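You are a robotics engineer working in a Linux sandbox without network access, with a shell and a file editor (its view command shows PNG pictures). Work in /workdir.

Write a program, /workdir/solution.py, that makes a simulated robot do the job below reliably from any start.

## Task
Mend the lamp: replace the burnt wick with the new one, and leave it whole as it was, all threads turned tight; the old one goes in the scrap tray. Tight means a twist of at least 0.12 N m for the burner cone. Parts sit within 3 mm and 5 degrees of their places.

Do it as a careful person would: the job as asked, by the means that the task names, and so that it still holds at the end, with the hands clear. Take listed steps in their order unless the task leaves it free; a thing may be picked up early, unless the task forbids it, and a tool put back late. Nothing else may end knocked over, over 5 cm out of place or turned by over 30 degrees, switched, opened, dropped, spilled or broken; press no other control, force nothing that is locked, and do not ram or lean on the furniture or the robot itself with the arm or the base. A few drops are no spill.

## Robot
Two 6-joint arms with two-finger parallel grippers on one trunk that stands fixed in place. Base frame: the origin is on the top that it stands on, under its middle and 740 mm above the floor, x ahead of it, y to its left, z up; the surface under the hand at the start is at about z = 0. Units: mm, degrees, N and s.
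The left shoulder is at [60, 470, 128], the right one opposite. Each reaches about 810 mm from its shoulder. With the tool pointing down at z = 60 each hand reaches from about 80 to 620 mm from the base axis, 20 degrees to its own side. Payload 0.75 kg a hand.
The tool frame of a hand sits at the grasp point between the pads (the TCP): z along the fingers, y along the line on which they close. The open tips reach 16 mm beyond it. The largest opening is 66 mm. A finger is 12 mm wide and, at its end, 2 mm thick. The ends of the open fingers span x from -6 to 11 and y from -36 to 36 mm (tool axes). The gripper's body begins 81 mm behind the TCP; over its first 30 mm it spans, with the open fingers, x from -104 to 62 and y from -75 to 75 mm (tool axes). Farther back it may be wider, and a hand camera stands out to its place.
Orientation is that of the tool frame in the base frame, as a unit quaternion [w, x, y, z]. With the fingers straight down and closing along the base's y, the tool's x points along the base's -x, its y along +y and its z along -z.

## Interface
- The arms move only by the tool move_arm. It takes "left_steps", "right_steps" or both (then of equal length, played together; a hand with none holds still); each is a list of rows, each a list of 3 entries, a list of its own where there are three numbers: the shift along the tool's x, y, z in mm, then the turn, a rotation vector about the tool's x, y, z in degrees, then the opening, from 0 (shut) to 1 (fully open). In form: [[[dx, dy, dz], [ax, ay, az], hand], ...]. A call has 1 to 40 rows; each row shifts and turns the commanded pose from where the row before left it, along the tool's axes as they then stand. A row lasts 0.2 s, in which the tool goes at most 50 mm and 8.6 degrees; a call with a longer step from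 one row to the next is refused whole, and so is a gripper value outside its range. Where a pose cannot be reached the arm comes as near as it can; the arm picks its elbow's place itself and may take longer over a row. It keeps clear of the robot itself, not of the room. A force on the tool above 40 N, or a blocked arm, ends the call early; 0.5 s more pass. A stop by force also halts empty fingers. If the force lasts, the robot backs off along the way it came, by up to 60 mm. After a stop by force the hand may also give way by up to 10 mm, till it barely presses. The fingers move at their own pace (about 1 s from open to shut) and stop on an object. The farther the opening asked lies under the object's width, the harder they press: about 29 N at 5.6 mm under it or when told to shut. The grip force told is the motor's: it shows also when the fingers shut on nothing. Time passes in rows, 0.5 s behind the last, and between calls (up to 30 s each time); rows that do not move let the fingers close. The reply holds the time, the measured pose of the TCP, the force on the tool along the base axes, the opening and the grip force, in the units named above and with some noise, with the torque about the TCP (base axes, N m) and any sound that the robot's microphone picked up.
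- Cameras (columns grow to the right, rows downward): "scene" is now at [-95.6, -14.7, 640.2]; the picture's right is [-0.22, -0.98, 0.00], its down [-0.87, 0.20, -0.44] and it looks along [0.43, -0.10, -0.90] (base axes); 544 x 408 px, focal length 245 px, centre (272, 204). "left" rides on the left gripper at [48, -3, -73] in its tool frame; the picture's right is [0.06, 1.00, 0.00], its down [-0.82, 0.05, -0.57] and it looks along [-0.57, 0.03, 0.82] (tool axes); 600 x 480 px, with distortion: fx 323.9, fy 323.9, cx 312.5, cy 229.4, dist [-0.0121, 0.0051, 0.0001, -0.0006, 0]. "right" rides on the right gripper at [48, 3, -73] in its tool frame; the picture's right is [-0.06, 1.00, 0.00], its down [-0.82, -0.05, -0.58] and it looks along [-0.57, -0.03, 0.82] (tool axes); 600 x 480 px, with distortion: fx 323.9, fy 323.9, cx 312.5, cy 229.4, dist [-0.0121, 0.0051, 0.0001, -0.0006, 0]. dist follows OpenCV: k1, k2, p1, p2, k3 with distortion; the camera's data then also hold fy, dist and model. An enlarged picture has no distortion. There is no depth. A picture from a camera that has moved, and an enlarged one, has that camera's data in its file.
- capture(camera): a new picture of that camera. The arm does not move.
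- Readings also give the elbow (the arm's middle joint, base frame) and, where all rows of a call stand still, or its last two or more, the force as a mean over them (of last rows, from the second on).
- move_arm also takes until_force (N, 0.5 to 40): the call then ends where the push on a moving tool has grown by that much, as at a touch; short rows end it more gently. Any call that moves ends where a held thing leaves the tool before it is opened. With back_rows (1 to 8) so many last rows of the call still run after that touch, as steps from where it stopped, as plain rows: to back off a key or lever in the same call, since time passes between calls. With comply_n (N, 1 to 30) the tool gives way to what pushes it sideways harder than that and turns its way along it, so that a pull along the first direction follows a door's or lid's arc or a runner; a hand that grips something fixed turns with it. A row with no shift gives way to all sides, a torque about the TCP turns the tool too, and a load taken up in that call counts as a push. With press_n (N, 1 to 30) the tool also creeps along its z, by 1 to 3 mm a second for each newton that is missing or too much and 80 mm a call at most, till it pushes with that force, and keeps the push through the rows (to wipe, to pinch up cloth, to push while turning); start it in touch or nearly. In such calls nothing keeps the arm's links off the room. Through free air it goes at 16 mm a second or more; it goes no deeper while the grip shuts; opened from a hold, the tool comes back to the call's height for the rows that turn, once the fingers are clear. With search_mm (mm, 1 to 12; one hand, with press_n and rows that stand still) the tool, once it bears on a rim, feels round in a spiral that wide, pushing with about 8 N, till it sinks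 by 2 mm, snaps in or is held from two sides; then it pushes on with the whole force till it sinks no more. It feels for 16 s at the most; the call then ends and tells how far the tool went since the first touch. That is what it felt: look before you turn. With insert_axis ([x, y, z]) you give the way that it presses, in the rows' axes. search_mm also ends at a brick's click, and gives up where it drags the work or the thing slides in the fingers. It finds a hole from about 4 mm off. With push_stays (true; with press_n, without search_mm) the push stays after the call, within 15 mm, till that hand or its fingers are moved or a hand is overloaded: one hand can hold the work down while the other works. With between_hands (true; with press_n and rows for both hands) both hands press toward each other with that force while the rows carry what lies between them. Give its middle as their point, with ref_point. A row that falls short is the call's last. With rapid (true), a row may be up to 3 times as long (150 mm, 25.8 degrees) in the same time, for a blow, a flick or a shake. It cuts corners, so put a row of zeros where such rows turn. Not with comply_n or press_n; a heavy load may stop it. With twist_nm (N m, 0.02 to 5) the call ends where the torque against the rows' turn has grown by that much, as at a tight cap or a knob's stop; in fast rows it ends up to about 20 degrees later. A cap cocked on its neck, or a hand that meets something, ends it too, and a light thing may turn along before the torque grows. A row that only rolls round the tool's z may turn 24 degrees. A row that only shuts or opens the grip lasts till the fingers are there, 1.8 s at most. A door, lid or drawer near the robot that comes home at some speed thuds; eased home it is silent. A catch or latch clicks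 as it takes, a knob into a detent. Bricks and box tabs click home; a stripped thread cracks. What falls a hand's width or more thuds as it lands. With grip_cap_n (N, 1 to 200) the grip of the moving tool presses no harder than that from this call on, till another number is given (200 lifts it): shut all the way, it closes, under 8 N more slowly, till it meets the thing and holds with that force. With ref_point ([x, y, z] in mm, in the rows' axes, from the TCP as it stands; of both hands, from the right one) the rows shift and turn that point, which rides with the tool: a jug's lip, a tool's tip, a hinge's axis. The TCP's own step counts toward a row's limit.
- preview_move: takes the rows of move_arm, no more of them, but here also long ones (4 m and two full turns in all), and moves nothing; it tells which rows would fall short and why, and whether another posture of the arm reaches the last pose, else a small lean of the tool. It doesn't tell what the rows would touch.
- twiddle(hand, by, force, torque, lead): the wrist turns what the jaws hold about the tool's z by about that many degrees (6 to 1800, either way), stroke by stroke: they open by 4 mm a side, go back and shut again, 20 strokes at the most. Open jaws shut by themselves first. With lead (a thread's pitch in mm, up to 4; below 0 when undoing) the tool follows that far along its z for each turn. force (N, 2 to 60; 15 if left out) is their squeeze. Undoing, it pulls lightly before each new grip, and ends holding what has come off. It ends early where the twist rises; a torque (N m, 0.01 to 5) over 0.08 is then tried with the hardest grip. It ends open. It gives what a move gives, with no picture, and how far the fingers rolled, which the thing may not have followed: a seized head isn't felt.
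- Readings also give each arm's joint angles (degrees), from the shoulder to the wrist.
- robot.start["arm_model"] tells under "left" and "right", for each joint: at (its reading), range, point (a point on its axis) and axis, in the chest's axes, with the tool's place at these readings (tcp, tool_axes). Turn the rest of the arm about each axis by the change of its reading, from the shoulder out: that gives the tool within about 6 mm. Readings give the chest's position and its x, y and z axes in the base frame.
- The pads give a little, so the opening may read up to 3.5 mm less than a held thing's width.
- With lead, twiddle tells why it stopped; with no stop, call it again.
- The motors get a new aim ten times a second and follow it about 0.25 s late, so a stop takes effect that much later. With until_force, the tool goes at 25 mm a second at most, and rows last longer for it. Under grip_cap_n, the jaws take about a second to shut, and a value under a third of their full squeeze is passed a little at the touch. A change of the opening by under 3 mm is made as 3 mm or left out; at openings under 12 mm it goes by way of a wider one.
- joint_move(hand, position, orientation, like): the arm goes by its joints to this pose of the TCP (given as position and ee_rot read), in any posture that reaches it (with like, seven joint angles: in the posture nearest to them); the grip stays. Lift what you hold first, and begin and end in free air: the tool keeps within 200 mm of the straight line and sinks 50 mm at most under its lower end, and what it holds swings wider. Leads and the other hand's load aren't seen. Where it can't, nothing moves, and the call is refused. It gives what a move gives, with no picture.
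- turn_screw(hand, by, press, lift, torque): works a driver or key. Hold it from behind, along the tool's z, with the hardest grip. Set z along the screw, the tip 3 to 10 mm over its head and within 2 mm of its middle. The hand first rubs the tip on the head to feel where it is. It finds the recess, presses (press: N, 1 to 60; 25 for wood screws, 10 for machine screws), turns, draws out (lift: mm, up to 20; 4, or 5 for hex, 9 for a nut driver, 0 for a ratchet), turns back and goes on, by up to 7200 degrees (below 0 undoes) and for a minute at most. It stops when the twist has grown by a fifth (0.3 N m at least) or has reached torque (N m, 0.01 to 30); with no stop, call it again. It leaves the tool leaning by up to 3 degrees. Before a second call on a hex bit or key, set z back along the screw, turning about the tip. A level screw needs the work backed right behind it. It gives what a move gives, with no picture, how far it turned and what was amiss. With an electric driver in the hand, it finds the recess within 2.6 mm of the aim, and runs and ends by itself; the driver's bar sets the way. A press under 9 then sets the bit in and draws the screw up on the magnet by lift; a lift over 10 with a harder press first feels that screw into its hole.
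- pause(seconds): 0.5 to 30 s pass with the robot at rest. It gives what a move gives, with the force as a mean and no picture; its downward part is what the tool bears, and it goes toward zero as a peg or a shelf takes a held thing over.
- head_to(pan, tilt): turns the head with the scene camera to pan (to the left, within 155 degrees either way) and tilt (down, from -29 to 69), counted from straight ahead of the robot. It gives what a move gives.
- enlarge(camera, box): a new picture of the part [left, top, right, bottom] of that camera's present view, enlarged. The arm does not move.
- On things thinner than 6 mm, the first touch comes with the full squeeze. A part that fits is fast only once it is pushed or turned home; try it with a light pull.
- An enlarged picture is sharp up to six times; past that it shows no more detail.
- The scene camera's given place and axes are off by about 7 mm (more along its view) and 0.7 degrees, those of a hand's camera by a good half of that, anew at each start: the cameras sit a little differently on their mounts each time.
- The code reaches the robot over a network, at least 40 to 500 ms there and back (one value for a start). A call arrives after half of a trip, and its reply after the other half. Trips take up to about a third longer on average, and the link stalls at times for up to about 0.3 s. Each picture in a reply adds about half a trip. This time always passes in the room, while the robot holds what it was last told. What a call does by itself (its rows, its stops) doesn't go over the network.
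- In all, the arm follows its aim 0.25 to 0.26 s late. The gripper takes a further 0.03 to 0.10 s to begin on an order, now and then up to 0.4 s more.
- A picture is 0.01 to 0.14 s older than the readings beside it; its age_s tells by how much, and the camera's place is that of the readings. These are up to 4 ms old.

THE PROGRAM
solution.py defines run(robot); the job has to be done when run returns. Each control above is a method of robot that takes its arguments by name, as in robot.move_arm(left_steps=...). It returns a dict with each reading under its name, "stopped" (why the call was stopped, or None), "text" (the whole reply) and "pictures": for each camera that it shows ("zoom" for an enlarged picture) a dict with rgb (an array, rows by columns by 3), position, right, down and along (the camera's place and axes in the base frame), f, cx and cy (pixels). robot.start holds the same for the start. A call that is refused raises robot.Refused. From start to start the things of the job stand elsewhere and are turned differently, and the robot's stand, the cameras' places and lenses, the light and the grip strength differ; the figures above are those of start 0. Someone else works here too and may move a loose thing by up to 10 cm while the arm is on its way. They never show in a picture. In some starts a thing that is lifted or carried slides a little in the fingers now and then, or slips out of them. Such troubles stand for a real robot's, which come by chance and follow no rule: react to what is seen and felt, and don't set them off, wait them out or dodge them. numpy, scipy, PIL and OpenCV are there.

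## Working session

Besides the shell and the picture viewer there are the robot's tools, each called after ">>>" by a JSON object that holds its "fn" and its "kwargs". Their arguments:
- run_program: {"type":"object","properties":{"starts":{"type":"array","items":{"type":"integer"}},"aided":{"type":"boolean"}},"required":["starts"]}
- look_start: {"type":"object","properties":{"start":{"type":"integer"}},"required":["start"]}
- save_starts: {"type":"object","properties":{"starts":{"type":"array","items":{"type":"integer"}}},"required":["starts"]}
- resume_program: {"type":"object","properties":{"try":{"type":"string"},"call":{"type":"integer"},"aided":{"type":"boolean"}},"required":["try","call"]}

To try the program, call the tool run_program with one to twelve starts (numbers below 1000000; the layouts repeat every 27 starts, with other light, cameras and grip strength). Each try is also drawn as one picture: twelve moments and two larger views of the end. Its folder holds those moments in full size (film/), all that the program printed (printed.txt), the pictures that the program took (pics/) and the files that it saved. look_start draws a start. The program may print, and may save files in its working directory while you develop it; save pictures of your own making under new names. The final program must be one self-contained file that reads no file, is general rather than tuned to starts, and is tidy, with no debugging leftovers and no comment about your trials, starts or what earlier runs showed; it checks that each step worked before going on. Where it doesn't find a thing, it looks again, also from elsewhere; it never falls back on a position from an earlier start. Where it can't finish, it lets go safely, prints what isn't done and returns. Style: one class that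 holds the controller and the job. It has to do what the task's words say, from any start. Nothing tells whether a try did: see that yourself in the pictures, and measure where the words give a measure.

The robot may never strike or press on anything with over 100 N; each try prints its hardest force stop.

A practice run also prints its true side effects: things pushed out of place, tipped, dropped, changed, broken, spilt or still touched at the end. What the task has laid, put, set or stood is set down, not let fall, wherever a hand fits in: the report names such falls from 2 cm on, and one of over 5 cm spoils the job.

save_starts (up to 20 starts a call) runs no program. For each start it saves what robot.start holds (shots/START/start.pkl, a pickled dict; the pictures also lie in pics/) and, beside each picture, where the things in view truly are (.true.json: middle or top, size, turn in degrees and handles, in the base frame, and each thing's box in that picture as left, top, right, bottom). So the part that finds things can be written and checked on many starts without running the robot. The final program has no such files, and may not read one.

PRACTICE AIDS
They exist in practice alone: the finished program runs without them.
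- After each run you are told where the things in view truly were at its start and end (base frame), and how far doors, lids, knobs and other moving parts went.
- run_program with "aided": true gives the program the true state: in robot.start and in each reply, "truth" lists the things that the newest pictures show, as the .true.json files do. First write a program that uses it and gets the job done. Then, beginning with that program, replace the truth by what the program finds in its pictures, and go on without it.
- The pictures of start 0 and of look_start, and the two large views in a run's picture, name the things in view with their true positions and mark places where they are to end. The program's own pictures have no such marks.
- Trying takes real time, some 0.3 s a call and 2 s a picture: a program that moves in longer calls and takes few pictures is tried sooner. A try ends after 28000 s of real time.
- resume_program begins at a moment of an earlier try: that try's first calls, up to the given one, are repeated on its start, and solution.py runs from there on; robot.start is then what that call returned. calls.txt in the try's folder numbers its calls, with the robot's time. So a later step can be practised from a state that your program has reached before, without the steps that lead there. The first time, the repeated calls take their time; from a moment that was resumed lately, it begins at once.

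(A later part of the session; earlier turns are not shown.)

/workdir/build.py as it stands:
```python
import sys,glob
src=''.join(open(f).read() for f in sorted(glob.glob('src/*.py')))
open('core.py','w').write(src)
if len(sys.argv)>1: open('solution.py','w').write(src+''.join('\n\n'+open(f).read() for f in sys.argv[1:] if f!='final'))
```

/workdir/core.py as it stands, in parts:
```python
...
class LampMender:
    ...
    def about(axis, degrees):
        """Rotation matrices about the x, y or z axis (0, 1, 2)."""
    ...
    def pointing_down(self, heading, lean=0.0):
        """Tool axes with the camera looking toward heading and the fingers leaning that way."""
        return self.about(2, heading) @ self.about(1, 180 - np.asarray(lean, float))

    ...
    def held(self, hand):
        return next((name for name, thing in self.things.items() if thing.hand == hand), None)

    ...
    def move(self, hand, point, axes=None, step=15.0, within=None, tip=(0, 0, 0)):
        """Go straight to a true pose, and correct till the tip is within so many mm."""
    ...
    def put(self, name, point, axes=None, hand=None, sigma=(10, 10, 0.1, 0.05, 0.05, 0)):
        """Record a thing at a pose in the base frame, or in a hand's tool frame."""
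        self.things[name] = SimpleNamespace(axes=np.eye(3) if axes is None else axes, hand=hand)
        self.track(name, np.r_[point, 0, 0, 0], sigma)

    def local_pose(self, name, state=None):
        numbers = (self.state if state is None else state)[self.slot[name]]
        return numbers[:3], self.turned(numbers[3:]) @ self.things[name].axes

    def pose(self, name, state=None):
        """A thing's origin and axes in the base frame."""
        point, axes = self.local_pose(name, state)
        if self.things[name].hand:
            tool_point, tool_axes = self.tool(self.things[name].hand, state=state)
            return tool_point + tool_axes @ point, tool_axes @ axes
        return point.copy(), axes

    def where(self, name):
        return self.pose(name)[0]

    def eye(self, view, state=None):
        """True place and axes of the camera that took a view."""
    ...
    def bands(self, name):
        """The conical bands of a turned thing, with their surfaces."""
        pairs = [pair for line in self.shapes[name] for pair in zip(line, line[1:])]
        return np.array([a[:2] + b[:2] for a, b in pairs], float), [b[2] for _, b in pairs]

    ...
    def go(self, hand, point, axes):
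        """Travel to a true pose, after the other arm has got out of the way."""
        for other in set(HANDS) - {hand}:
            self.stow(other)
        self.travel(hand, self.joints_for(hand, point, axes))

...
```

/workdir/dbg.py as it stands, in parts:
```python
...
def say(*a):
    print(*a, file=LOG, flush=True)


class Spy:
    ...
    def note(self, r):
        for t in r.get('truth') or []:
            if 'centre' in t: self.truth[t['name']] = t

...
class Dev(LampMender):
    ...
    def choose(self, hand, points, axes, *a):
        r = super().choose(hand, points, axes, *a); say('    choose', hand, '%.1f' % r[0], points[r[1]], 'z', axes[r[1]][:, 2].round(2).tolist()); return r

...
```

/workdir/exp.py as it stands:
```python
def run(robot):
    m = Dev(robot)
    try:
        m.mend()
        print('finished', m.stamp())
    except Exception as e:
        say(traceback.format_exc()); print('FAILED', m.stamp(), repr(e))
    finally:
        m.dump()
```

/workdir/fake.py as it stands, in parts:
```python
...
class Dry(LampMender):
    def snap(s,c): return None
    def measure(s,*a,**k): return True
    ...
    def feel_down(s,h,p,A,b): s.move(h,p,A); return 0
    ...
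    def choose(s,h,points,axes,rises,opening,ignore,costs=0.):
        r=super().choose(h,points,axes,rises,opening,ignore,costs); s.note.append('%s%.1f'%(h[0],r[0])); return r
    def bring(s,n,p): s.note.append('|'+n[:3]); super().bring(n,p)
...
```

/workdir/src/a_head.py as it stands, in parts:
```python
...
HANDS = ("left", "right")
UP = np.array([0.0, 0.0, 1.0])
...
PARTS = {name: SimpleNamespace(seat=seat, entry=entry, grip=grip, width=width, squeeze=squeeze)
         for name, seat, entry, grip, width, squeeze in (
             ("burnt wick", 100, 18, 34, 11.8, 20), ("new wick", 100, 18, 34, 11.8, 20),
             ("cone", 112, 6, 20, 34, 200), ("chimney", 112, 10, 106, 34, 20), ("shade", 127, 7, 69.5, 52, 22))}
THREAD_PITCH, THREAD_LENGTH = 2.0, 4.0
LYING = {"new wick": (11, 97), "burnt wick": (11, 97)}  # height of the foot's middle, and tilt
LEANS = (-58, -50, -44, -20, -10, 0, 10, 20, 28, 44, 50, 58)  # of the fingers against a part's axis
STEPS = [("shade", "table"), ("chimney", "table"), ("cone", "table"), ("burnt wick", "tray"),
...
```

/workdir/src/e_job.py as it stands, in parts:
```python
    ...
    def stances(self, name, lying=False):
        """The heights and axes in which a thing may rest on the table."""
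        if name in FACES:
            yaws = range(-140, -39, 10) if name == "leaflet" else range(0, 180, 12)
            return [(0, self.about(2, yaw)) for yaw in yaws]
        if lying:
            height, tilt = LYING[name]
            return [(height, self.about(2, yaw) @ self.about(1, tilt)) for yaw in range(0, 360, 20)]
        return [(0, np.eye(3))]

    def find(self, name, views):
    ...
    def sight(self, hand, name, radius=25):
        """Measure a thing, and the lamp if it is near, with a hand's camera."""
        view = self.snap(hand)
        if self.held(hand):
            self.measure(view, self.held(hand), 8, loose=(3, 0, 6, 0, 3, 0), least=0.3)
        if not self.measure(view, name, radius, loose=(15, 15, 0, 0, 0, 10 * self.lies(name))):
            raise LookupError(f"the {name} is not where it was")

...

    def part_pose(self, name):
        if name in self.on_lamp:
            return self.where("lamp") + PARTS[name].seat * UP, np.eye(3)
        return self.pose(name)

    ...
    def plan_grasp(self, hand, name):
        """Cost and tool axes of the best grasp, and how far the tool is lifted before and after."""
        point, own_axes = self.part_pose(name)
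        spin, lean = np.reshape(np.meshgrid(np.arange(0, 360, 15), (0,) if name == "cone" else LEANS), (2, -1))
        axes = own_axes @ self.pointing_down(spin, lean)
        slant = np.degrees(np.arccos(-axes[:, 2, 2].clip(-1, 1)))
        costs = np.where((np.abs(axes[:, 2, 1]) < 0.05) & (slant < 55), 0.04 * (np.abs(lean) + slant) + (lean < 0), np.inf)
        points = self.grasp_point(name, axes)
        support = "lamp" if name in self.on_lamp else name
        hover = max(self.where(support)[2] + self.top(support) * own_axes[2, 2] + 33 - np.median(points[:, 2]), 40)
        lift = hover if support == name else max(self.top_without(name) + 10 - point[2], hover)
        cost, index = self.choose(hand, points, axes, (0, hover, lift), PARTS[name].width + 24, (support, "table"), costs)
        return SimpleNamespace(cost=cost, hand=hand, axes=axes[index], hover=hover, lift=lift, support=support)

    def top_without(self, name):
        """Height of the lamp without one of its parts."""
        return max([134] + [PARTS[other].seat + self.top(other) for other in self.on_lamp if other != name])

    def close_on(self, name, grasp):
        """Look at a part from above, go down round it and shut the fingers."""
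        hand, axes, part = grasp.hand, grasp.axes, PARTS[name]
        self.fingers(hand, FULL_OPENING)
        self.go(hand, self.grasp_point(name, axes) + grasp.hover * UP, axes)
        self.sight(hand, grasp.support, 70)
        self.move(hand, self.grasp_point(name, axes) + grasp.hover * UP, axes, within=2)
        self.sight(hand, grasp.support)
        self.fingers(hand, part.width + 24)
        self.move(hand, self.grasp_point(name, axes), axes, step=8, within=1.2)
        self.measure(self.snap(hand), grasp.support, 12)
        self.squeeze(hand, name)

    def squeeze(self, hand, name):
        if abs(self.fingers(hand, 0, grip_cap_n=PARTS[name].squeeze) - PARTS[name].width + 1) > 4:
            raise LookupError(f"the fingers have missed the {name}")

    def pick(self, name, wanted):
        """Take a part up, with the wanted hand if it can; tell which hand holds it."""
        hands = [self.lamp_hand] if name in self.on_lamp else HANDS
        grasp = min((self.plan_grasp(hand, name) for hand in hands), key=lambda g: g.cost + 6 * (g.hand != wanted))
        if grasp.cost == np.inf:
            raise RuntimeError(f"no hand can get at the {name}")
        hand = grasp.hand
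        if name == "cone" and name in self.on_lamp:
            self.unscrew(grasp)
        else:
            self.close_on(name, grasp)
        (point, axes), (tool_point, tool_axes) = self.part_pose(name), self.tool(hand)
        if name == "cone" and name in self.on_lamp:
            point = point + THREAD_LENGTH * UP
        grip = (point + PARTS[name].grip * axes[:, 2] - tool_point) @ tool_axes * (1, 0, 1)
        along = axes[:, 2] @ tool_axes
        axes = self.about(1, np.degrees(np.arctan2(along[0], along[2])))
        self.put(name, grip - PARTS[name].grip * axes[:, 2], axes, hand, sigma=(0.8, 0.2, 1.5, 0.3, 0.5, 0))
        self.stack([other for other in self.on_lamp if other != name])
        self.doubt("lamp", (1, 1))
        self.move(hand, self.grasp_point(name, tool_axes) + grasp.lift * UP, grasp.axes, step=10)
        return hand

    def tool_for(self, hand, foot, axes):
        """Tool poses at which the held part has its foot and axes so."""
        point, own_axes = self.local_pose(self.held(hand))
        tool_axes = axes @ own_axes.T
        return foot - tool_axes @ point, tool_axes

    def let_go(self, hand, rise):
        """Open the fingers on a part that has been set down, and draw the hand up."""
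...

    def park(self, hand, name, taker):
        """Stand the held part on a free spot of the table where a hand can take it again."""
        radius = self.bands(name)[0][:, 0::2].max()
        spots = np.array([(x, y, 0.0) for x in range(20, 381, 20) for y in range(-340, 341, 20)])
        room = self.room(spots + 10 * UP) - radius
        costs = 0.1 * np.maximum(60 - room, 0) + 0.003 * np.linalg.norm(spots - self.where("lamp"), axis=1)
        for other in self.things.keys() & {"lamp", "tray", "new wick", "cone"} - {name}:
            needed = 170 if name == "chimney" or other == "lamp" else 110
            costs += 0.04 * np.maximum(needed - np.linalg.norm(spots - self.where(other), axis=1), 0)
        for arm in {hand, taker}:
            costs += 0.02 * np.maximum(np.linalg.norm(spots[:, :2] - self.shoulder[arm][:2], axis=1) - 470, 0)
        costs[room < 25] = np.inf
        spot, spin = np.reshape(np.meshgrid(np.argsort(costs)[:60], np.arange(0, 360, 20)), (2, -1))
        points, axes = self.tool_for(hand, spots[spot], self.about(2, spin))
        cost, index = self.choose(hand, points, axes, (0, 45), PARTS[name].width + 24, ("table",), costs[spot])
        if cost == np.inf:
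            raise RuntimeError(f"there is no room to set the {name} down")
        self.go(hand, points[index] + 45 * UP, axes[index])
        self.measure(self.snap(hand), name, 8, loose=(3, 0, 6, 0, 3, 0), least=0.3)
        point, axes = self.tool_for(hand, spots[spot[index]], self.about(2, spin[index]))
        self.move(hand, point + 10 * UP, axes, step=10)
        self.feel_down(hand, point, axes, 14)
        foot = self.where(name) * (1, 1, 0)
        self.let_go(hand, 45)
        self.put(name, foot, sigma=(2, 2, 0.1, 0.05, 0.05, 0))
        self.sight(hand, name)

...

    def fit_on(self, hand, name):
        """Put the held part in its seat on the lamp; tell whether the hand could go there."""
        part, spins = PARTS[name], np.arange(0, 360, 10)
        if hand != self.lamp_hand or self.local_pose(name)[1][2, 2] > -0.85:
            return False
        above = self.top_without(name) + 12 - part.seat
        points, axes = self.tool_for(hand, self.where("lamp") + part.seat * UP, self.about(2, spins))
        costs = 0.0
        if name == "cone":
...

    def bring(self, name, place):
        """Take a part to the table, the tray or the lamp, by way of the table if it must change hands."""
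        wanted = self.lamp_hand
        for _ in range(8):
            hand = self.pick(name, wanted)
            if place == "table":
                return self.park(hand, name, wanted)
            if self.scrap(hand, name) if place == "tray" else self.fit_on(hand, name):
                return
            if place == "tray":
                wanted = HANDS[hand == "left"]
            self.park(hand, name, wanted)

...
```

```bash
cd /workdir && python3 - <<'E'
s=open('src/a_head.py').read()
s=s.replace('LYING = {"new wick": (11, 97), "burnt wick": (11, 97)}  # height of the foot\'s middle, and tilt','LYING = {"new wick": 97, "burnt wick": 97, "cone": 90, "chimney": 97}  # tilt of a part that has fallen over')
s=s.replace('LEANS = (-58, -50, -44, -20, -10, 0, 10, 20, 28, 44, 50, 58)','LEANS = (-95, -58, -50, -44, -20, -10, 0, 10, 20, 28, 44, 50, 58, 95)')
open('src/a_head.py','w').write(s)
s=open('src/e_job.py').read()
s=s.replace('''            height, tilt = LYING[name]
            return [(height, self.about(2, yaw) @ self.about(1, tilt)) for yaw in range(0, 360, 20)]
        return [(0, np.eye(3))]
''','''            return [(self.foot_height(name, LYING[name]), self.about(2, yaw) @ self.about(1, LYING[name]))
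                    for yaw in range(0, 360, 20)]
        return [(0, np.eye(3))]

    def foot_height(self, name, tilt):
        """How high the middle of a part's foot is when the part touches the ground at a tilt."""
        r, z = self.bands(name)[0].reshape(-1, 2).T
        angle = np.radians(tilt)[..., None]
        return np.max(r * np.sin(angle) - z * np.cos(angle), axis=-1)
''')
s=s.replace('(0,) if name == "cone" else LEANS','(0,) if name == "cone" and not own_axes[2, 2] < 0.7 else LEANS')
s=s.replace('''        costs = np.where((np.abs(axes[:, 2, 1]) < 0.05) & (slant < 55), 0.04 * (np.abs(lean) + slant) + (lean < 0), np.inf)
''','''        costs = 0.04 * (np.abs(lean) + slant) + 5 * (np.abs(lean) > 60)
        costs[(np.abs(axes[:, 2, 1]) > 0.05) | (slant > 55)] = np.inf
''')
i=s.index('    def park('); j=s.index('    def fit_on(')
s=s[:i]+'''    def free_spots(self, name, hands, wanted_room):
        """Spots on the table for a part, and what speaks against each."""
        spots = np.array([(x, y, 0.0) for x in range(20, 381, 20) for y in range(-340, 341, 20)])
        room = self.room(spots + 10 * UP) - self.bands(name)[0][:, 0::2].max()
        costs = 0.1 * np.maximum(wanted_room - room, 0) + 0.003 * np.linalg.norm(spots - self.where("lamp"), axis=1)
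        for other in self.things.keys() & {"lamp", "tray", "new wick", "cone"} - {name}:
            needed = 170 if name == "chimney" or other == "lamp" else 110
            costs += 0.04 * np.maximum(needed - np.linalg.norm(spots - self.where(other), axis=1), 0)
        for hand in hands:
            costs += 0.02 * np.maximum(np.linalg.norm(spots[:, :2] - self.shoulder[hand][:2], axis=1) - 470, 0)
        best = [index for index in np.argsort(costs) if room[index] > 25][:60]
        return spots[best], costs[best]

    def set_down(self, hand, foot, axes):
        """Lower the held part till it rests at a pose, and let it go."""
        name = self.held(hand)
        point, tool_axes = self.tool_for(hand, foot, axes)
        self.move(hand, point + 10 * UP, tool_axes, step=10)
        self.feel_down(hand, point, tool_axes, 15)
        point = np.r_[self.where(name)[:2], foot[2]]
        self.let_go(hand, 50)
        self.put(name, point, axes, sigma=(2, 2, 0.1, 0.05, 0.05, 0))

    def park(self, hand, name, taker):
        """Stand the held part on a free spot where a hand can take it again.

        A part that is held crosswise is laid down instead, so that it can be gripped at a slant.
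        """
        tilt = LYING[name] * 1.0 if self.local_pose(name)[1][2, 2] > -0.4 else 0.0
        spots, costs = self.free_spots(name, {hand, taker}, 130 if tilt else 60)
        spot, yaw, spin = np.reshape(np.meshgrid(range(len(spots)), range(0, 360, 20), (0, 180)[:1 + bool(tilt)]), (3, -1))
        axes = self.about(2, yaw) @ self.about(1, tilt) @ self.about(2, spin)
        feet = spots[spot] + self.foot_height(name, tilt) * UP
        outward = (feet - self.shoulder[taker]) * (1, 1, 0)
        costs = costs[spot] + 6 * np.abs(np.sum(axes[..., 2] * outward, axis=1)) / np.linalg.norm(outward, axis=1)
        points, tool_axes = self.tool_for(hand, feet, axes)
        cost, index = self.choose(hand, points, tool_axes, (0, 45), PARTS[name].width + 24, ("table",), costs)
        if cost == np.inf:
            raise RuntimeError(f"there is no room to set the {name} down")
        self.go(hand, points[index] + 45 * UP, tool_axes[index])
        self.measure(self.snap(hand), name, 8, loose=(3, 0, 6, 0, 3, 0), least=0.3)
        self.set_down(hand, feet[index], axes[index] @ self.about(2, -spin[index]))if False else self.set_down(hand, feet[index], axes[index])
        self.sight(hand, name)

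    def scrap(self, hand, name):
        """Lay the held wick in the tray, slanting so that it comes to lie; tell whether the hand reaches."""
        yaw, spin, tilt = np.reshape(np.meshgrid(range(0, 360, 15), (0, 180), (30, 38, 70, LYING[name])), (3, -1))
        axes = self.about(2, yaw) @ self.about(1, tilt) @ self.about(2, spin)
        offsets = self.about(2, yaw) @ (-22, 0, 4) + np.outer(self.foot_height(name, tilt), UP)
        points, tool_axes = self.tool_for(hand, self.where("tray") + offsets, axes)
        costs = 0.1 * np.maximum(38 - tilt, 0) + 100 * np.maximum(tool_axes[:, 2, 2] + 0.7, 0)
        cost, index = self.choose(hand, points, tool_axes, (0, 60), 30, ("table", "tray"), costs)
        if cost > 8:
            return False
        self.go(hand, points[index] + 60 * UP, tool_axes[index])
        self.sight(hand, "tray", 50)
        self.set_down(hand, self.where("tray") + offsets[index], axes[index])
        del self.things[name]
        self.snap(hand)
        return True

'''.replace("self.set_down(hand, feet[index], axes[index] @ self.about(2, -spin[index]))if False else ","")+s[j:]
open('src/e_job.py','w').write(s)
E
python3 build.py; export OMP_NUM_THREADS=1 OPENBLAS_NUM_THREADS=1; python3 fake.py $(seq 0 26) | cut -c1-260
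```

```text
0 ok 1s sim 450s 192 calls |sha l0.0 l0.6 @380,160 |chi l0.0 l0.5 @40,160 |con l0.0 l1.8 @340,20 |bur l0.0 l1.8 |new l1.0 r0.0 l0.0 |con l0.0 r0.9 l0.9 |chi l0.0 r3.2 l0.0 |sha l0.0 r4.8 l0.0
1 ok 1s sim 480s 199 calls |sha l0.0 l4.4 @260,-40 |chi l0.0 l2.9 @160,300 |con l0.0 l5.4 @160,0 |bur l0.0 linf l6.4 @100,0 l0.5 r0.5 r0.1 |new l0.0 r0.6 l0.0 |con l0.3 r0.5 l0.8 |chi l0.6 rinf l0.0 |sha l1.0 r0.2 l0.0
2 ok 1s sim 459s 192 calls |sha l0.0 l0.5 @280,100 |chi l0.0 l0.6 @240,240 |con l0.0 l2.3 @260,340 |bur l0.0 l1.2 |new l0.9 r0.0 l0.0 |con l1.2 rinf l1.2 |chi l0.0 r9.5 l0.0 |sha l0.0 r2.1 l0.0
3 ok 1s sim 449s 189 calls |sha l0.0 l1.0 @240,300 |chi l0.0 l0.9 @280,40 |con l0.0 l1.7 @20,240 |bur l0.0 l2.9 |new l0.2 r0.2 l0.0 |con l0.9 rinf l1.2 |chi l0.0 r1.2 l0.0 |sha l0.4 rinf l0.0
4 RuntimeError('there is no room to set the new wick down') 1s sim 262s 110 calls |sha l0.1 l1.6 @240,340 |chi l0.1 l1.4 @300,40 |con l0.2 l0.6 @160,40 |bur l0.2 l0.4 |new linf r8.9 r5.2 @300,-140 linf r5.4 rinf
5 ok 1s sim 454s 191 calls |sha l0.0 l0.7 @240,120 |chi l0.0 l0.9 @380,140 |con l0.0 l1.2 @140,40 |bur l0.0 l1.2 |new l0.0 r0.0 l0.0 |con l0.3 r0.2 l0.8 |chi l0.0 r4.0 l0.0 |sha l0.0 r2.2 l0.0
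6 ok 1s sim 635s 286 calls |sha r1.7 r0.8 @380,-260 |chi r0.9 r0.9 @40,-180 |con r0.0 r2.0 @380,-120 |bur r0.0 r1.4 |new l0.0 r1.9 r0.0 |con linf r0.3 r0.9 |chi l3.9 r0.0 r1.2 |sha linf r0.0 rinf r0.8 @380,-260 linf r0.0 rinf r0.8 @380,-260 linf r0.0 rinf r0.8
7 ok 1s sim 448s 190 calls |sha l0.0 l0.5 @240,160 |chi l0.0 l1.0 @380,140 |con l0.1 l1.1 @240,20 |bur l0.0 l0.4 |new l0.3 r0.4 l0.0 |con l0.0 r0.0 l0.9 |chi l0.0 r4.0 l0.0 |sha l0.0 r3.2 l0.0
8 ok 1s sim 453s 190 calls |sha l0.1 l0.7 @240,100 |chi l0.1 l1.6 @380,100 |con l0.2 l1.6 @140,260 |bur l0.2 l0.5 |new l3.3 r5.3 l0.2 |con l1.1 rinf l0.9 |chi l0.0 r3.5 l0.1 |sha l0.0 r1.7 l0.1
9 ok 1s sim 448s 191 calls |sha l0.0 l0.5 @260,80 |chi l0.0 l1.2 @380,160 |con l0.0 l2.6 @380,40 |bur l0.0 l0.1 |new l0.2 r0.8 l0.0 |con l0.1 rinf l1.2 |chi l0.3 r4.5 l0.0 |sha l0.0 r1.7 l0.0
10 ok 1s sim 506s 208 calls |sha l0.1 l0.6 @40,180 |chi l0.0 l0.6 @260,280 |con l0.0 l1.4 @360,60 |bur l0.0 linf l4.0 @120,0 l0.5 r2.3 r0.0 |new l0.9 r0.1 l0.0 |con l0.0 rinf l0.7 |chi l0.0 rinf l0.0 |sha l0.1 r3.6 l0.1
11 ok 1s sim 507s 206 calls |sha l1.1 l0.7 @80,160 |chi l0.3 l0.6 @220,240 |con l0.0 l2.6 @20,280 |bur l0.0 linf l5.2 @380,20 l0.8 r1.7 r0.6 |new l5.7 r0.4 l0.0 |con l1.7 rinf l0.7 |chi l0.0 r9.1 l0.3 |sha l0.0 r2.8 l5.5
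12 ok 1s sim 447s 186 calls |sha l0.0 l3.6 @140,40 |chi l0.0 l4.4 @20,280 |con l0.0 l4.9 @240,-60 |bur l0.0 l0.3 |new l1.8 r2.7 l0.0 |con l0.7 r0.0 l0.7 |chi l0.7 rinf l0.0 |sha l0.0 r0.1 l0.0
13 ok 1s sim 449s 189 calls |sha l0.0 l0.6 @280,60 |chi l0.0 l2.1 @200,340 |con l0.0 l3.4 @220,-40 |bur l0.0 l5.2 |new l3.0 r3.2 l0.0 |con l0.1 r0.1 l0.9 |chi l0.7 rinf l0.0 |sha l0.0 r1.3 l0.0
14 ok 0s sim 449s 193 calls |sha l0.0 l0.7 @320,120 |chi l0.0 l0.6 @220,260 |con l0.0 l2.6 @280,-20 |bur l0.0 l0.5 |new l0.0 r0.3 l0.0 |con l0.1 r0.0 l0.9 |chi l0.1 rinf l0.0 |sha l0.0 r2.8 l0.0
15 ok 1s sim 634s 288 calls |sha l1.8 l0.6 @340,120 |chi l1.0 l1.6 @200,300 |con l0.0 l0.9 @220,180 |bur l0.0 l0.6 |new l0.2 r3.5 l0.0 |con l0.2 rinf l1.1 |chi l0.4 rinf l1.6 |sha l0.0 r4.5 linf l0.5 @100,160 l0.0 r3.3 linf l0.5 @100,160 l0.0 r3.3 linf l0.5 @1
16 ok 1s sim 506s 210 calls |sha l0.2 l0.6 @60,160 |chi l0.0 l1.1 @380,160 |con l0.0 l1.9 @140,260 |bur l0.0 linf l3.5 @280,-40 l0.8 r0.1 r0.0 |new l2.3 r2.2 l0.0 |con l1.3 rinf l1.0 |chi l0.1 r5.5 l0.0 |sha l0.0 r3.0 l0.2
17 ok 1s sim 447s 192 calls |sha l0.0 l0.5 @320,140 |chi l0.0 l0.9 @220,320 |con l0.0 l1.0 @260,20 |bur l0.0 l2.5 |new l0.9 r1.1 l0.0 |con l0.0 r0.0 l1.0 |chi l0.4 rinf l0.0 |sha l0.0 r3.7 l0.0
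18 ok 1s sim 481s 194 calls |sha l0.9 l1.8 @20,240 |chi l0.1 l2.4 @380,60 |con l0.0 l2.2 @140,220 |bur l0.0 l0.2 |new l0.3 r2.9 l0.0 |con l0.7 rinf l0.7 |chi l0.6 r2.5 l0.1 |sha l0.5 r5.0 l2.3
19 ok 1s sim 452s 192 calls |sha l0.0 l0.6 @320,120 |chi l0.0 l0.8 @20,240 |con l0.0 l1.3 @200,260 |bur l0.0 l2.1 |new l0.0 r0.0 l0.0 |con l0.7 rinf l0.7 |chi l0.3 r8.1 l0.0 |sha l0.0 r2.9 l0.0
20 ok 1s sim 636s 287 calls |sha r1.9 r0.6 @300,-140 |chi r1.1 r1.0 @320,-280 |con r0.0 r2.1 @360,-20 |bur r0.0 r0.6 |new l1.3 r6.2 r0.0 |con l1.8 r0.2 r0.9 |chi linf r0.0 r2.9 |sha l5.7 r0.0 rinf r0.5 @300,-140 l5.7 r0.0 rinf r0.5 @300,-140 l5.7 r0.0 rinf r0.
21 ok 1s sim 447s 190 calls |sha l0.0 l0.6 @320,140 |chi l0.0 l2.2 @20,280 |con l0.0 l2.6 @320,0 |bur l0.0 l4.0 |new l0.0 r0.5 l0.0 |con l0.1 r0.1 l0.7 |chi l0.6 rinf l0.0 |sha l0.0 r3.7 l0.0
22 ok 1s sim 452s 190 calls |sha l0.0 l1.1 @340,80 |chi l0.0 l1.0 @160,280 |con l0.0 l1.7 @240,160 |bur l0.0 l0.8 |new l0.1 r0.9 l0.0 |con l0.2 rinf l0.7 |chi l0.4 rinf l0.0 |sha l0.0 r2.2 l0.0
23 ok 1s sim 459s 185 calls |sha l0.8 l1.1 @20,220 |chi l0.0 l1.3 @380,120 |con l0.0 l1.6 @160,240 |bur l0.0 l1.9 |new l1.3 r5.4 l0.0 |con l0.9 rinf l0.9 |chi l0.1 r4.3 l0.0 |sha l0.3 r4.5 l1.0
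24 ok 1s sim 451s 190 calls |sha l0.0 l2.4 @200,60 |chi l0.0 l1.6 @140,280 |con l0.0 l3.4 @200,180 |bur l0.0 l0.2 |new l0.9 r0.8 l0.0 |con l0.5 rinf l0.8 |chi l0.5 rinf l0.0 |sha l0.0 r0.8 l0.0
25 ok 1s sim 450s 190 calls |sha l0.0 l0.5 @280,80 |chi l0.0 l1.0 @20,160 |con l0.0 l2.1 @380,140 |bur l0.0 l4.0 |new l1.3 r0.1 l0.1 |con l0.2 rinf l0.8 |chi l0.0 r3.9 l0.0 |sha l0.0 r1.7 l0.0
26 ok 1s sim 474s 192 calls |sha l1.0 l0.9 @60,180 |chi l0.1 l0.6 @220,240 |con l0.0 l0.7 @360,120 |bur l0.0 l0.7 |new l5.2 r4.8 l0.0 |con l0.2 rinf l1.2 |chi l0.0 r9.1 l0.1 |sha l0.1 r5.0 l3.0
```

```bash
cd /workdir && python3 - <<'E'
s=open('src/a_head.py').read()
s=s.replace('(-95, -58, -50, -44, -20, -10, 0, 10, 20, 28, 44, 50, 58, 95)','(-95, -48, -20, -10, 0, 10, 20, 28, 52, 58, 95)')
open('src/a_head.py','w').write(s)
s=open('src/e_job.py').read()
i=s.index('    def part_pose('); j=s.index('    def close_on(')
s=s[:i]+'''    def top_without(self, name):
        """Height of the lamp without one of its parts."""
        return max([134] + [PARTS[other].seat + self.top(other) for other in self.on_lamp if other != name])

    def seat_pose(self, name):
        return self.where("lamp") + PARTS[name].seat * UP, np.eye(3)

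    def part_pose(self, name):
        return self.seat_pose(name) if name in self.on_lamp else self.pose(name)

    def grasp_point(self, name, axes, pose=None):
        """Where the grasp point of a tool with these axes has to be to grip a part."""
        point, own_axes = pose or self.part_pose(name)
        pad = (2, 0, 14) if own_axes[2, 2] < 0.7 else (0, 0, 10) if name == "cone" else (2, 0, 10)
        return point + PARTS[name].grip * own_axes[:, 2] - axes @ pad

    def plan_grasp(self, hand, name, lean, support):
        """The best grasp of a part with the fingers at an angle to its axis, and how far to rise before and after."""
        point, own_axes = self.seat_pose(name) if support == "lamp" else self.pose(name)
        axes = own_axes @ self.pointing_down(np.arange(0, 360, 15), lean)
        slant = np.degrees(np.arccos(-axes[:, 2, 2].clip(-1, 1)))
        costs = 0.03 * (abs(lean) + slant) + 5 * (abs(lean) > 60)
        costs[(np.abs(axes[:, 2, 1]) > 0.05) | (slant > 50) | (slant > 1) * (name == "cone" and own_axes[2, 2] > 0.7)] = np.inf
        points = self.grasp_point(name, axes, (point, own_axes))
        top = max(point[2] + self.top(name) * own_axes[2, 2], self.top_without(name) * (support == "lamp"))
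        hover = max(top + 33 - points[0, 2], 40)
        lift = max(hover, (self.top_without(name) + 12 - point[2]) * (support == "lamp"))
        cost, index = self.choose(hand, points, axes, (0, hover, lift), PARTS[name].width + 24, (support, "table"), costs)
        return SimpleNamespace(cost=cost, hand=hand, axes=axes[index], hover=hover, lift=lift, support=support)

    def best_grasp(self, name, wanted, place):
        """The best grasp by either hand, seeing to it that a part for the lamp can be put on as it is held."""
        grasps = []
        for hand, lean in product([self.lamp_hand] if name in self.on_lamp else HANDS, LEANS):
            grasp = self.plan_grasp(hand, name, lean, "lamp" if name in self.on_lamp else name)
            if place == "lamp" and grasp.cost < np.inf:
                grasp.cost += min(self.plan_grasp(hand, name, lean, "lamp").cost if hand == wanted else np.inf, 8)
            else:
                grasp.cost += 8 * (hand != wanted)
            grasps.append(grasp)
        return min(grasps, key=lambda grasp: grasp.cost)

'''+s[j:]
s=s.replace('''    def pick(self, name, wanted):
        """Take a part up, with the wanted hand if it can; tell which hand holds it."""
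        hands = [self.lamp_hand] if name in self.on_lamp else HANDS
        grasp = min((self.plan_grasp(hand, name) for hand in hands), key=lambda g: g.cost + 6 * (g.hand != wanted))
''','''    def pick(self, name, grasp):
        """Take a part up and tell which hand holds it."""
''')
s=s.replace('hand = self.pick(name, wanted)','hand = self.pick(name, self.best_grasp(name, wanted, place))')
s=s.replace('''        self.move(hand, self.grasp_point(name, tool_axes) + grasp.lift * UP, grasp.axes, step=10)''','''        self.move(hand, tool_point + grasp.lift * UP, grasp.axes, step=10)''')
open('src/e_job.py','w').write(s)
s=open('fake.py').read()
s=s.replace("r=super().choose(h,points,axes,rises,opening,ignore,costs); s.note.append('%s%.1f'%(h[0],r[0])); return r","r=super().choose(h,points,axes,rises,opening,ignore,costs); len(rises)==2 and s.note.append('%s%.1f'%(h[0],r[0])); return r\n    def pick(s,n,g): s.note.append('%s%.1f/%.0f'%(g.hand[0].upper(),g.cost,np.degrees(np.arccos(-g.axes[2,2])))); return super().pick(n,g)")
open('fake.py','w').write(s)
s=open('dbg.py').read()
s=s.replace("r = super().choose(hand, points, axes, *a); say('    choose'","r = super().choose(hand, points, axes, *a); len(a[0]) == 2 and say('    choose'")
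s=s.replace("    def bring(","    def pick(self, name, g):\n        say('    grasp', g.hand, '%.1f' % g.cost, 'z', g.axes[:, 2].round(2).tolist(), 'hover %.0f lift %.0f' % (g.hover, g.lift)); return super().pick(name, g)\n\n    def bring(")
open('dbg.py','w').write(s)
E
python3 build.py dbg.py exp.py; export OMP_NUM_THREADS=1 OPENBLAS_NUM_THREADS=1; python3 fake.py 1 4 6 8 11 15 20 26 | cut -c1-330
```

```text
1 ok 1s sim 482s 202 calls |sha L0.0/0 l4.4 @260,-40 |chi L0.0/0 l2.9 @160,300 |con L0.0/0 l5.4 @160,0 |bur L0.0/0 linf l6.4 @100,0 R0.5/0 r0.1 |new L0.0/0 l0.0 |con L0.3/0 l0.8 |chi L0.6/0 l0.0 |sha L1.0/0 l0.0
4 ok 1s sim 528s 219 calls |sha L0.1/0 l1.6 @240,340 |chi L0.1/0 l1.4 @300,40 |con L0.2/0 l0.6 @160,40 |bur L0.2/0 l0.4 |new R16.0/2 r5.2 @300,-140 R13.3/39 r3.3 @240,-40 L0.6/0 l0.1 |con L0.2/0 l0.8 |chi L0.1/0 l0.1 |sha L0.8/0 l0.1
6 ok 1s sim 471s 186 calls |sha R1.3/20 r0.8 @380,-260 |chi R0.7/10 r0.9 @40,-180 |con R0.0/0 r2.0 @380,-120 |bur R0.0/0 r1.4 |new R2.5/10 r0.0 |con R0.3/0 r0.9 |chi R1.2/0 r1.2 |sha R2.6/10 r1.3
8 ok 1s sim 453s 189 calls |sha L0.1/0 l0.7 @240,100 |chi L0.1/0 l1.6 @380,100 |con L0.2/0 l1.6 @140,260 |bur L0.2/0 l0.5 |new L4.3/20 l0.1 |con L1.2/0 l0.9 |chi L0.1/0 l0.1 |sha L0.1/0 l0.1
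11 ok 1s sim 502s 208 calls |sha L1.0/10 l0.7 @80,160 |chi L0.3/0 l0.6 @220,240 |con L0.0/0 l2.6 @20,280 |bur L0.0/0 linf l5.2 @380,20 R1.3/20 r0.6 |new L6.1/10 l0.0 |con L1.7/0 l0.7 |chi L0.3/0 l0.3 |sha L1.8/10 l0.4
15 ok 1s sim 471s 192 calls |sha L1.4/20 l0.6 @340,120 |chi L0.8/10 l1.6 @200,300 |con L0.0/0 l0.9 @220,180 |bur L0.0/0 l0.6 |new L0.2/0 l0.0 |con L0.2/0 l1.1 |chi L2.0/0 l1.6 |sha L2.6/20 l0.2
20 ok 1s sim 471s 193 calls |sha R1.5/20 r0.6 @300,-140 |chi R1.0/10 r1.0 @320,-280 |con R0.0/0 r2.1 @360,-20 |bur R0.0/0 r0.6 |new R6.4/10 r0.0 |con R0.2/0 r0.9 |chi R1.6/10 r0.4 |sha R2.8/20 r0.4
26 ok 1s sim 467s 192 calls |sha L0.8/10 l0.9 @60,180 |chi L0.1/0 l0.6 @220,240 |con L0.0/0 l0.7 @360,120 |bur L0.0/0 l0.7 |new L5.6/10 l0.0 |con L0.2/0 l1.2 |chi L0.2/0 l0.1 |sha L1.8/10 l0.2
```

>>> {"fn": "run_program", "kwargs": {"starts": [0,2,5,6,9,14], "aided": true}}

```text
start 0: the program ran to its end; ended at 127 s after 67 calls; force stops 0; side effects: none; picture: runs/016_start0/film.png
truly, at the start (base frame, mm): blue lamp base middle [213.0, 139.0, 67.0], turned -74.0 degrees; new wick middle [212.0, -83.0, 26.0], turned 77.0 degrees; glass chimney middle [213.0, 139.0, 175.0], turned -74.0 degrees; lamp shade middle [213.0, 139.0, 165.0], turned -74.0 degrees; scrap tray top [31.0, -156.0, 4.0], turned -64.0 degrees; leaflet middle [300.0, 490.0, 133.0], turned -70.0 degrees
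truly, at the end (base frame, mm): blue lamp base middle [213.0, 139.0, 67.0], turned -74.0 degrees; new wick middle [212.0, -83.0, 26.0], turned 77.0 degrees; glass chimney middle [373.0, 178.0, 63.0], turned -74.0 degrees; lamp shade middle [32.0, 175.0, 38.0], turned -115.0 degrees; burner cone middle [213.0, 139.0, 128.0], turned -74.0 degrees; scrap tray top [31.0, -156.0, 4.0], turned -64.0 degrees; leaflet middle [300.0, 490.0, 133.0], turned -70.0 degrees
FAILED c67 t127 LookupError('the chimney is not where it was')

start 2: the program ran to its end; ended at 141 s after 77 calls; force stops 0; side effects: lamp font is still touched; picture: runs/016_start2/film.png
truly, at the start (base frame, mm): blue lamp base middle [104.0, 139.0, 67.0], turned -147.0 degrees; new wick middle [262.0, -55.0, 26.0], turned 27.0 degrees; glass chimney middle [104.0, 139.0, 175.0], turned -147.0 degrees; lamp shade middle [104.0, 139.0, 165.0], turned -147.0 degrees; scrap tray top [40.0, -208.0, 4.0], turned -119.0 degrees; leaflet middle [454.0, 420.0, 133.0], turned -97.0 degrees
truly, at the end (base frame, mm): blue lamp base middle [103.0, 138.0, 67.0], turned -148.0 degrees; new wick middle [262.0, -55.0, 26.0], turned 27.0 degrees; glass chimney middle [231.0, 242.0, 63.0], turned -133.0 degrees; lamp shade middle [276.0, 104.0, 38.0], turned -134.0 degrees; burner cone middle [103.0, 138.0, 128.0], turned -148.0 degrees; burnt wick middle [103.0, 138.0, 126.0], turned -148.0 degrees; scrap tray top [40.0, -208.0, 4.0], turned -119.0 degrees; scrap tray middle [40.0, -208.0, 11.0], turned -119.0 degrees; leaflet middle [454.0, 420.0, 133.0], turned -97.0 degrees
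FAILED c77 t141 LookupError('the fingers have missed the cone')

start 5: the program ran to its end; ended at 164 s after 77 calls; force stops 0; side effects: lamp font is still touched; picture: runs/016_start5/film.png
truly, at the start (base frame, mm): blue lamp base middle [76.0, 189.0, 67.0], turned -109.0 degrees; new wick middle [263.0, 3.0, 26.0], turned -47.0 degrees; glass chimney middle [76.0, 189.0, 175.0], turned -109.0 degrees; lamp shade middle [76.0, 189.0, 165.0], turned -109.0 degrees; scrap tray top [241.0, -202.0, 4.0], turned -98.0 degrees; leaflet middle [380.0, 457.0, 133.0], turned -85.0 degrees; scrap tray middle [241.0, -202.0, 11.0], turned -98.0 degrees
truly, at the end (base frame, mm): blue lamp base middle [76.0, 189.0, 67.0], turned -109.0 degrees; new wick middle [263.0, 3.0, 26.0], turned -47.0 degrees; glass chimney middle [362.0, 142.0, 63.0], turned -58.0 degrees; lamp shade middle [224.0, 119.0, 38.0], turned -79.0 degrees; burner cone middle [76.0, 189.0, 128.0], turned -109.0 degrees; burnt wick middle [76.0, 189.0, 126.0], turned -109.0 degrees; scrap tray top [241.0, -202.0, 4.0], turned -98.0 degrees; leaflet middle [380.0, 457.0, 133.0], turned -85.0 degrees; scrap tray middle [241.0, -202.0, 11.0], turned -98.0 degrees
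FAILED c77 t164 LookupError('the fingers have missed the cone')

start 6: the program ran to its end; ended at 347 s after 169 calls; force stops 0; side effects: lamp wick is still touched; picture: runs/016_start6/film.png
truly, at the start (base frame, mm): blue lamp base middle [258.0, -47.0, 67.0], turned -20.0 degrees; new wick middle [138.0, 126.0, 26.0], turned 43.0 degrees; glass chimney middle [258.0, -47.0, 175.0], turned -20.0 degrees; lamp shade middle [258.0, -47.0, 165.0], turned -20.0 degrees; scrap tray top [217.0, -242.0, 4.0], turned -102.0 degrees; leaflet middle [450.0, 367.0, 133.0], turned -97.0 degrees; scrap tray middle [217.0, -242.0, 11.0], turned -102.0 degrees
truly, at the end (base frame, mm): blue lamp base middle [261.0, -53.0, 67.0], turned 29.0 degrees; new wick middle [138.0, 130.0, 26.0], turned 49.0 degrees; glass chimney middle [40.0, -237.0, 63.0], turned -117.0 degrees; lamp shade middle [380.0, -255.0, 38.0], turned -40.0 degrees; burner cone middle [376.0, -139.0, 16.0], turned -102.0 degrees; scrap tray top [217.0, -243.0, 4.0], turned -102.0 degrees; leaflet middle [450.0, 367.0, 133.0], turned -97.0 degrees; scrap tray middle [217.0, -243.0, 11.0], turned -102.0 degrees
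FAILED c169 t346 LookupError('the fingers have missed the new wick')

start 9: the program ran to its end; ended at 139 s after 66 calls; force stops 0; side effects: none; picture: runs/016_start9/film.png
truly, at the start (base frame, mm): blue lamp base middle [101.0, 147.0, 67.0], turned -35.0 degrees; new wick middle [137.0, -14.0, 26.0], turned -173.0 degrees; glass chimney middle [101.0, 147.0, 175.0], turned -35.0 degrees; lamp shade middle [101.0, 147.0, 165.0], turned -35.0 degrees; scrap tray top [181.0, -161.0, 4.0], turned -126.0 degrees; leaflet middle [354.0, 469.0, 133.0], turned -100.0 degrees
truly, at the end (base frame, mm): blue lamp base middle [101.0, 147.0, 67.0], turned -35.0 degrees; new wick middle [137.0, -14.0, 26.0], turned -173.0 degrees; glass chimney middle [16.0, 262.0, 63.0], turned -45.0 degrees; lamp shade middle [277.0, 143.0, 38.0], turned -5.0 degrees; burner cone middle [101.0, 147.0, 128.0], turned -35.0 degrees; scrap tray top [181.0, -161.0, 4.0], turned -126.0 degrees; leaflet middle [354.0, 469.0, 133.0], turned -100.0 degrees; scrap tray middle [181.0, -161.0, 11.0], turned -126.0 degrees
FAILED c66 t139 LookupError('the chimney is not where it was')

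start 14: the program ran to its end; ended at 293 s after 135 calls; force stops 0; side effects: lamp wick old is still touched; picture: runs/016_start14/film.png
truly, at the start (base frame, mm): blue lamp base middle [83.0, 153.0, 67.0], turned -85.0 degrees; new wick middle [206.0, 50.0, 26.0], turned 154.0 degrees; glass chimney middle [83.0, 153.0, 175.0], turned -85.0 degrees; lamp shade middle [83.0, 153.0, 165.0], turned -85.0 degrees; scrap tray top [230.0, -193.0, 4.0], turned -122.0 degrees; leaflet middle [421.0, 439.0, 133.0], turned -93.0 degrees; scrap tray middle [230.0, -193.0, 11.0], turned -122.0 degrees
truly, at the end (base frame, mm): blue lamp base middle [84.0, 159.0, 67.0], turned 155.0 degrees; new wick middle [206.0, 50.0, 26.0], turned 154.0 degrees; glass chimney middle [223.0, 261.0, 63.0], turned -54.0 degrees; lamp shade middle [323.0, 115.0, 38.0], turned -54.0 degrees; burner cone middle [279.0, -23.0, 16.0], turned 178.0 degrees; burnt wick middle [233.0, -199.0, 83.0], turned 175.0 degrees; scrap tray top [230.0, -193.0, 4.0], turned -122.0 degrees; scrap tray middle [230.0, -193.0, 11.0], turned -122.0 degrees
FAILED c135 t292 LookupError('the tray is not where it was')
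```

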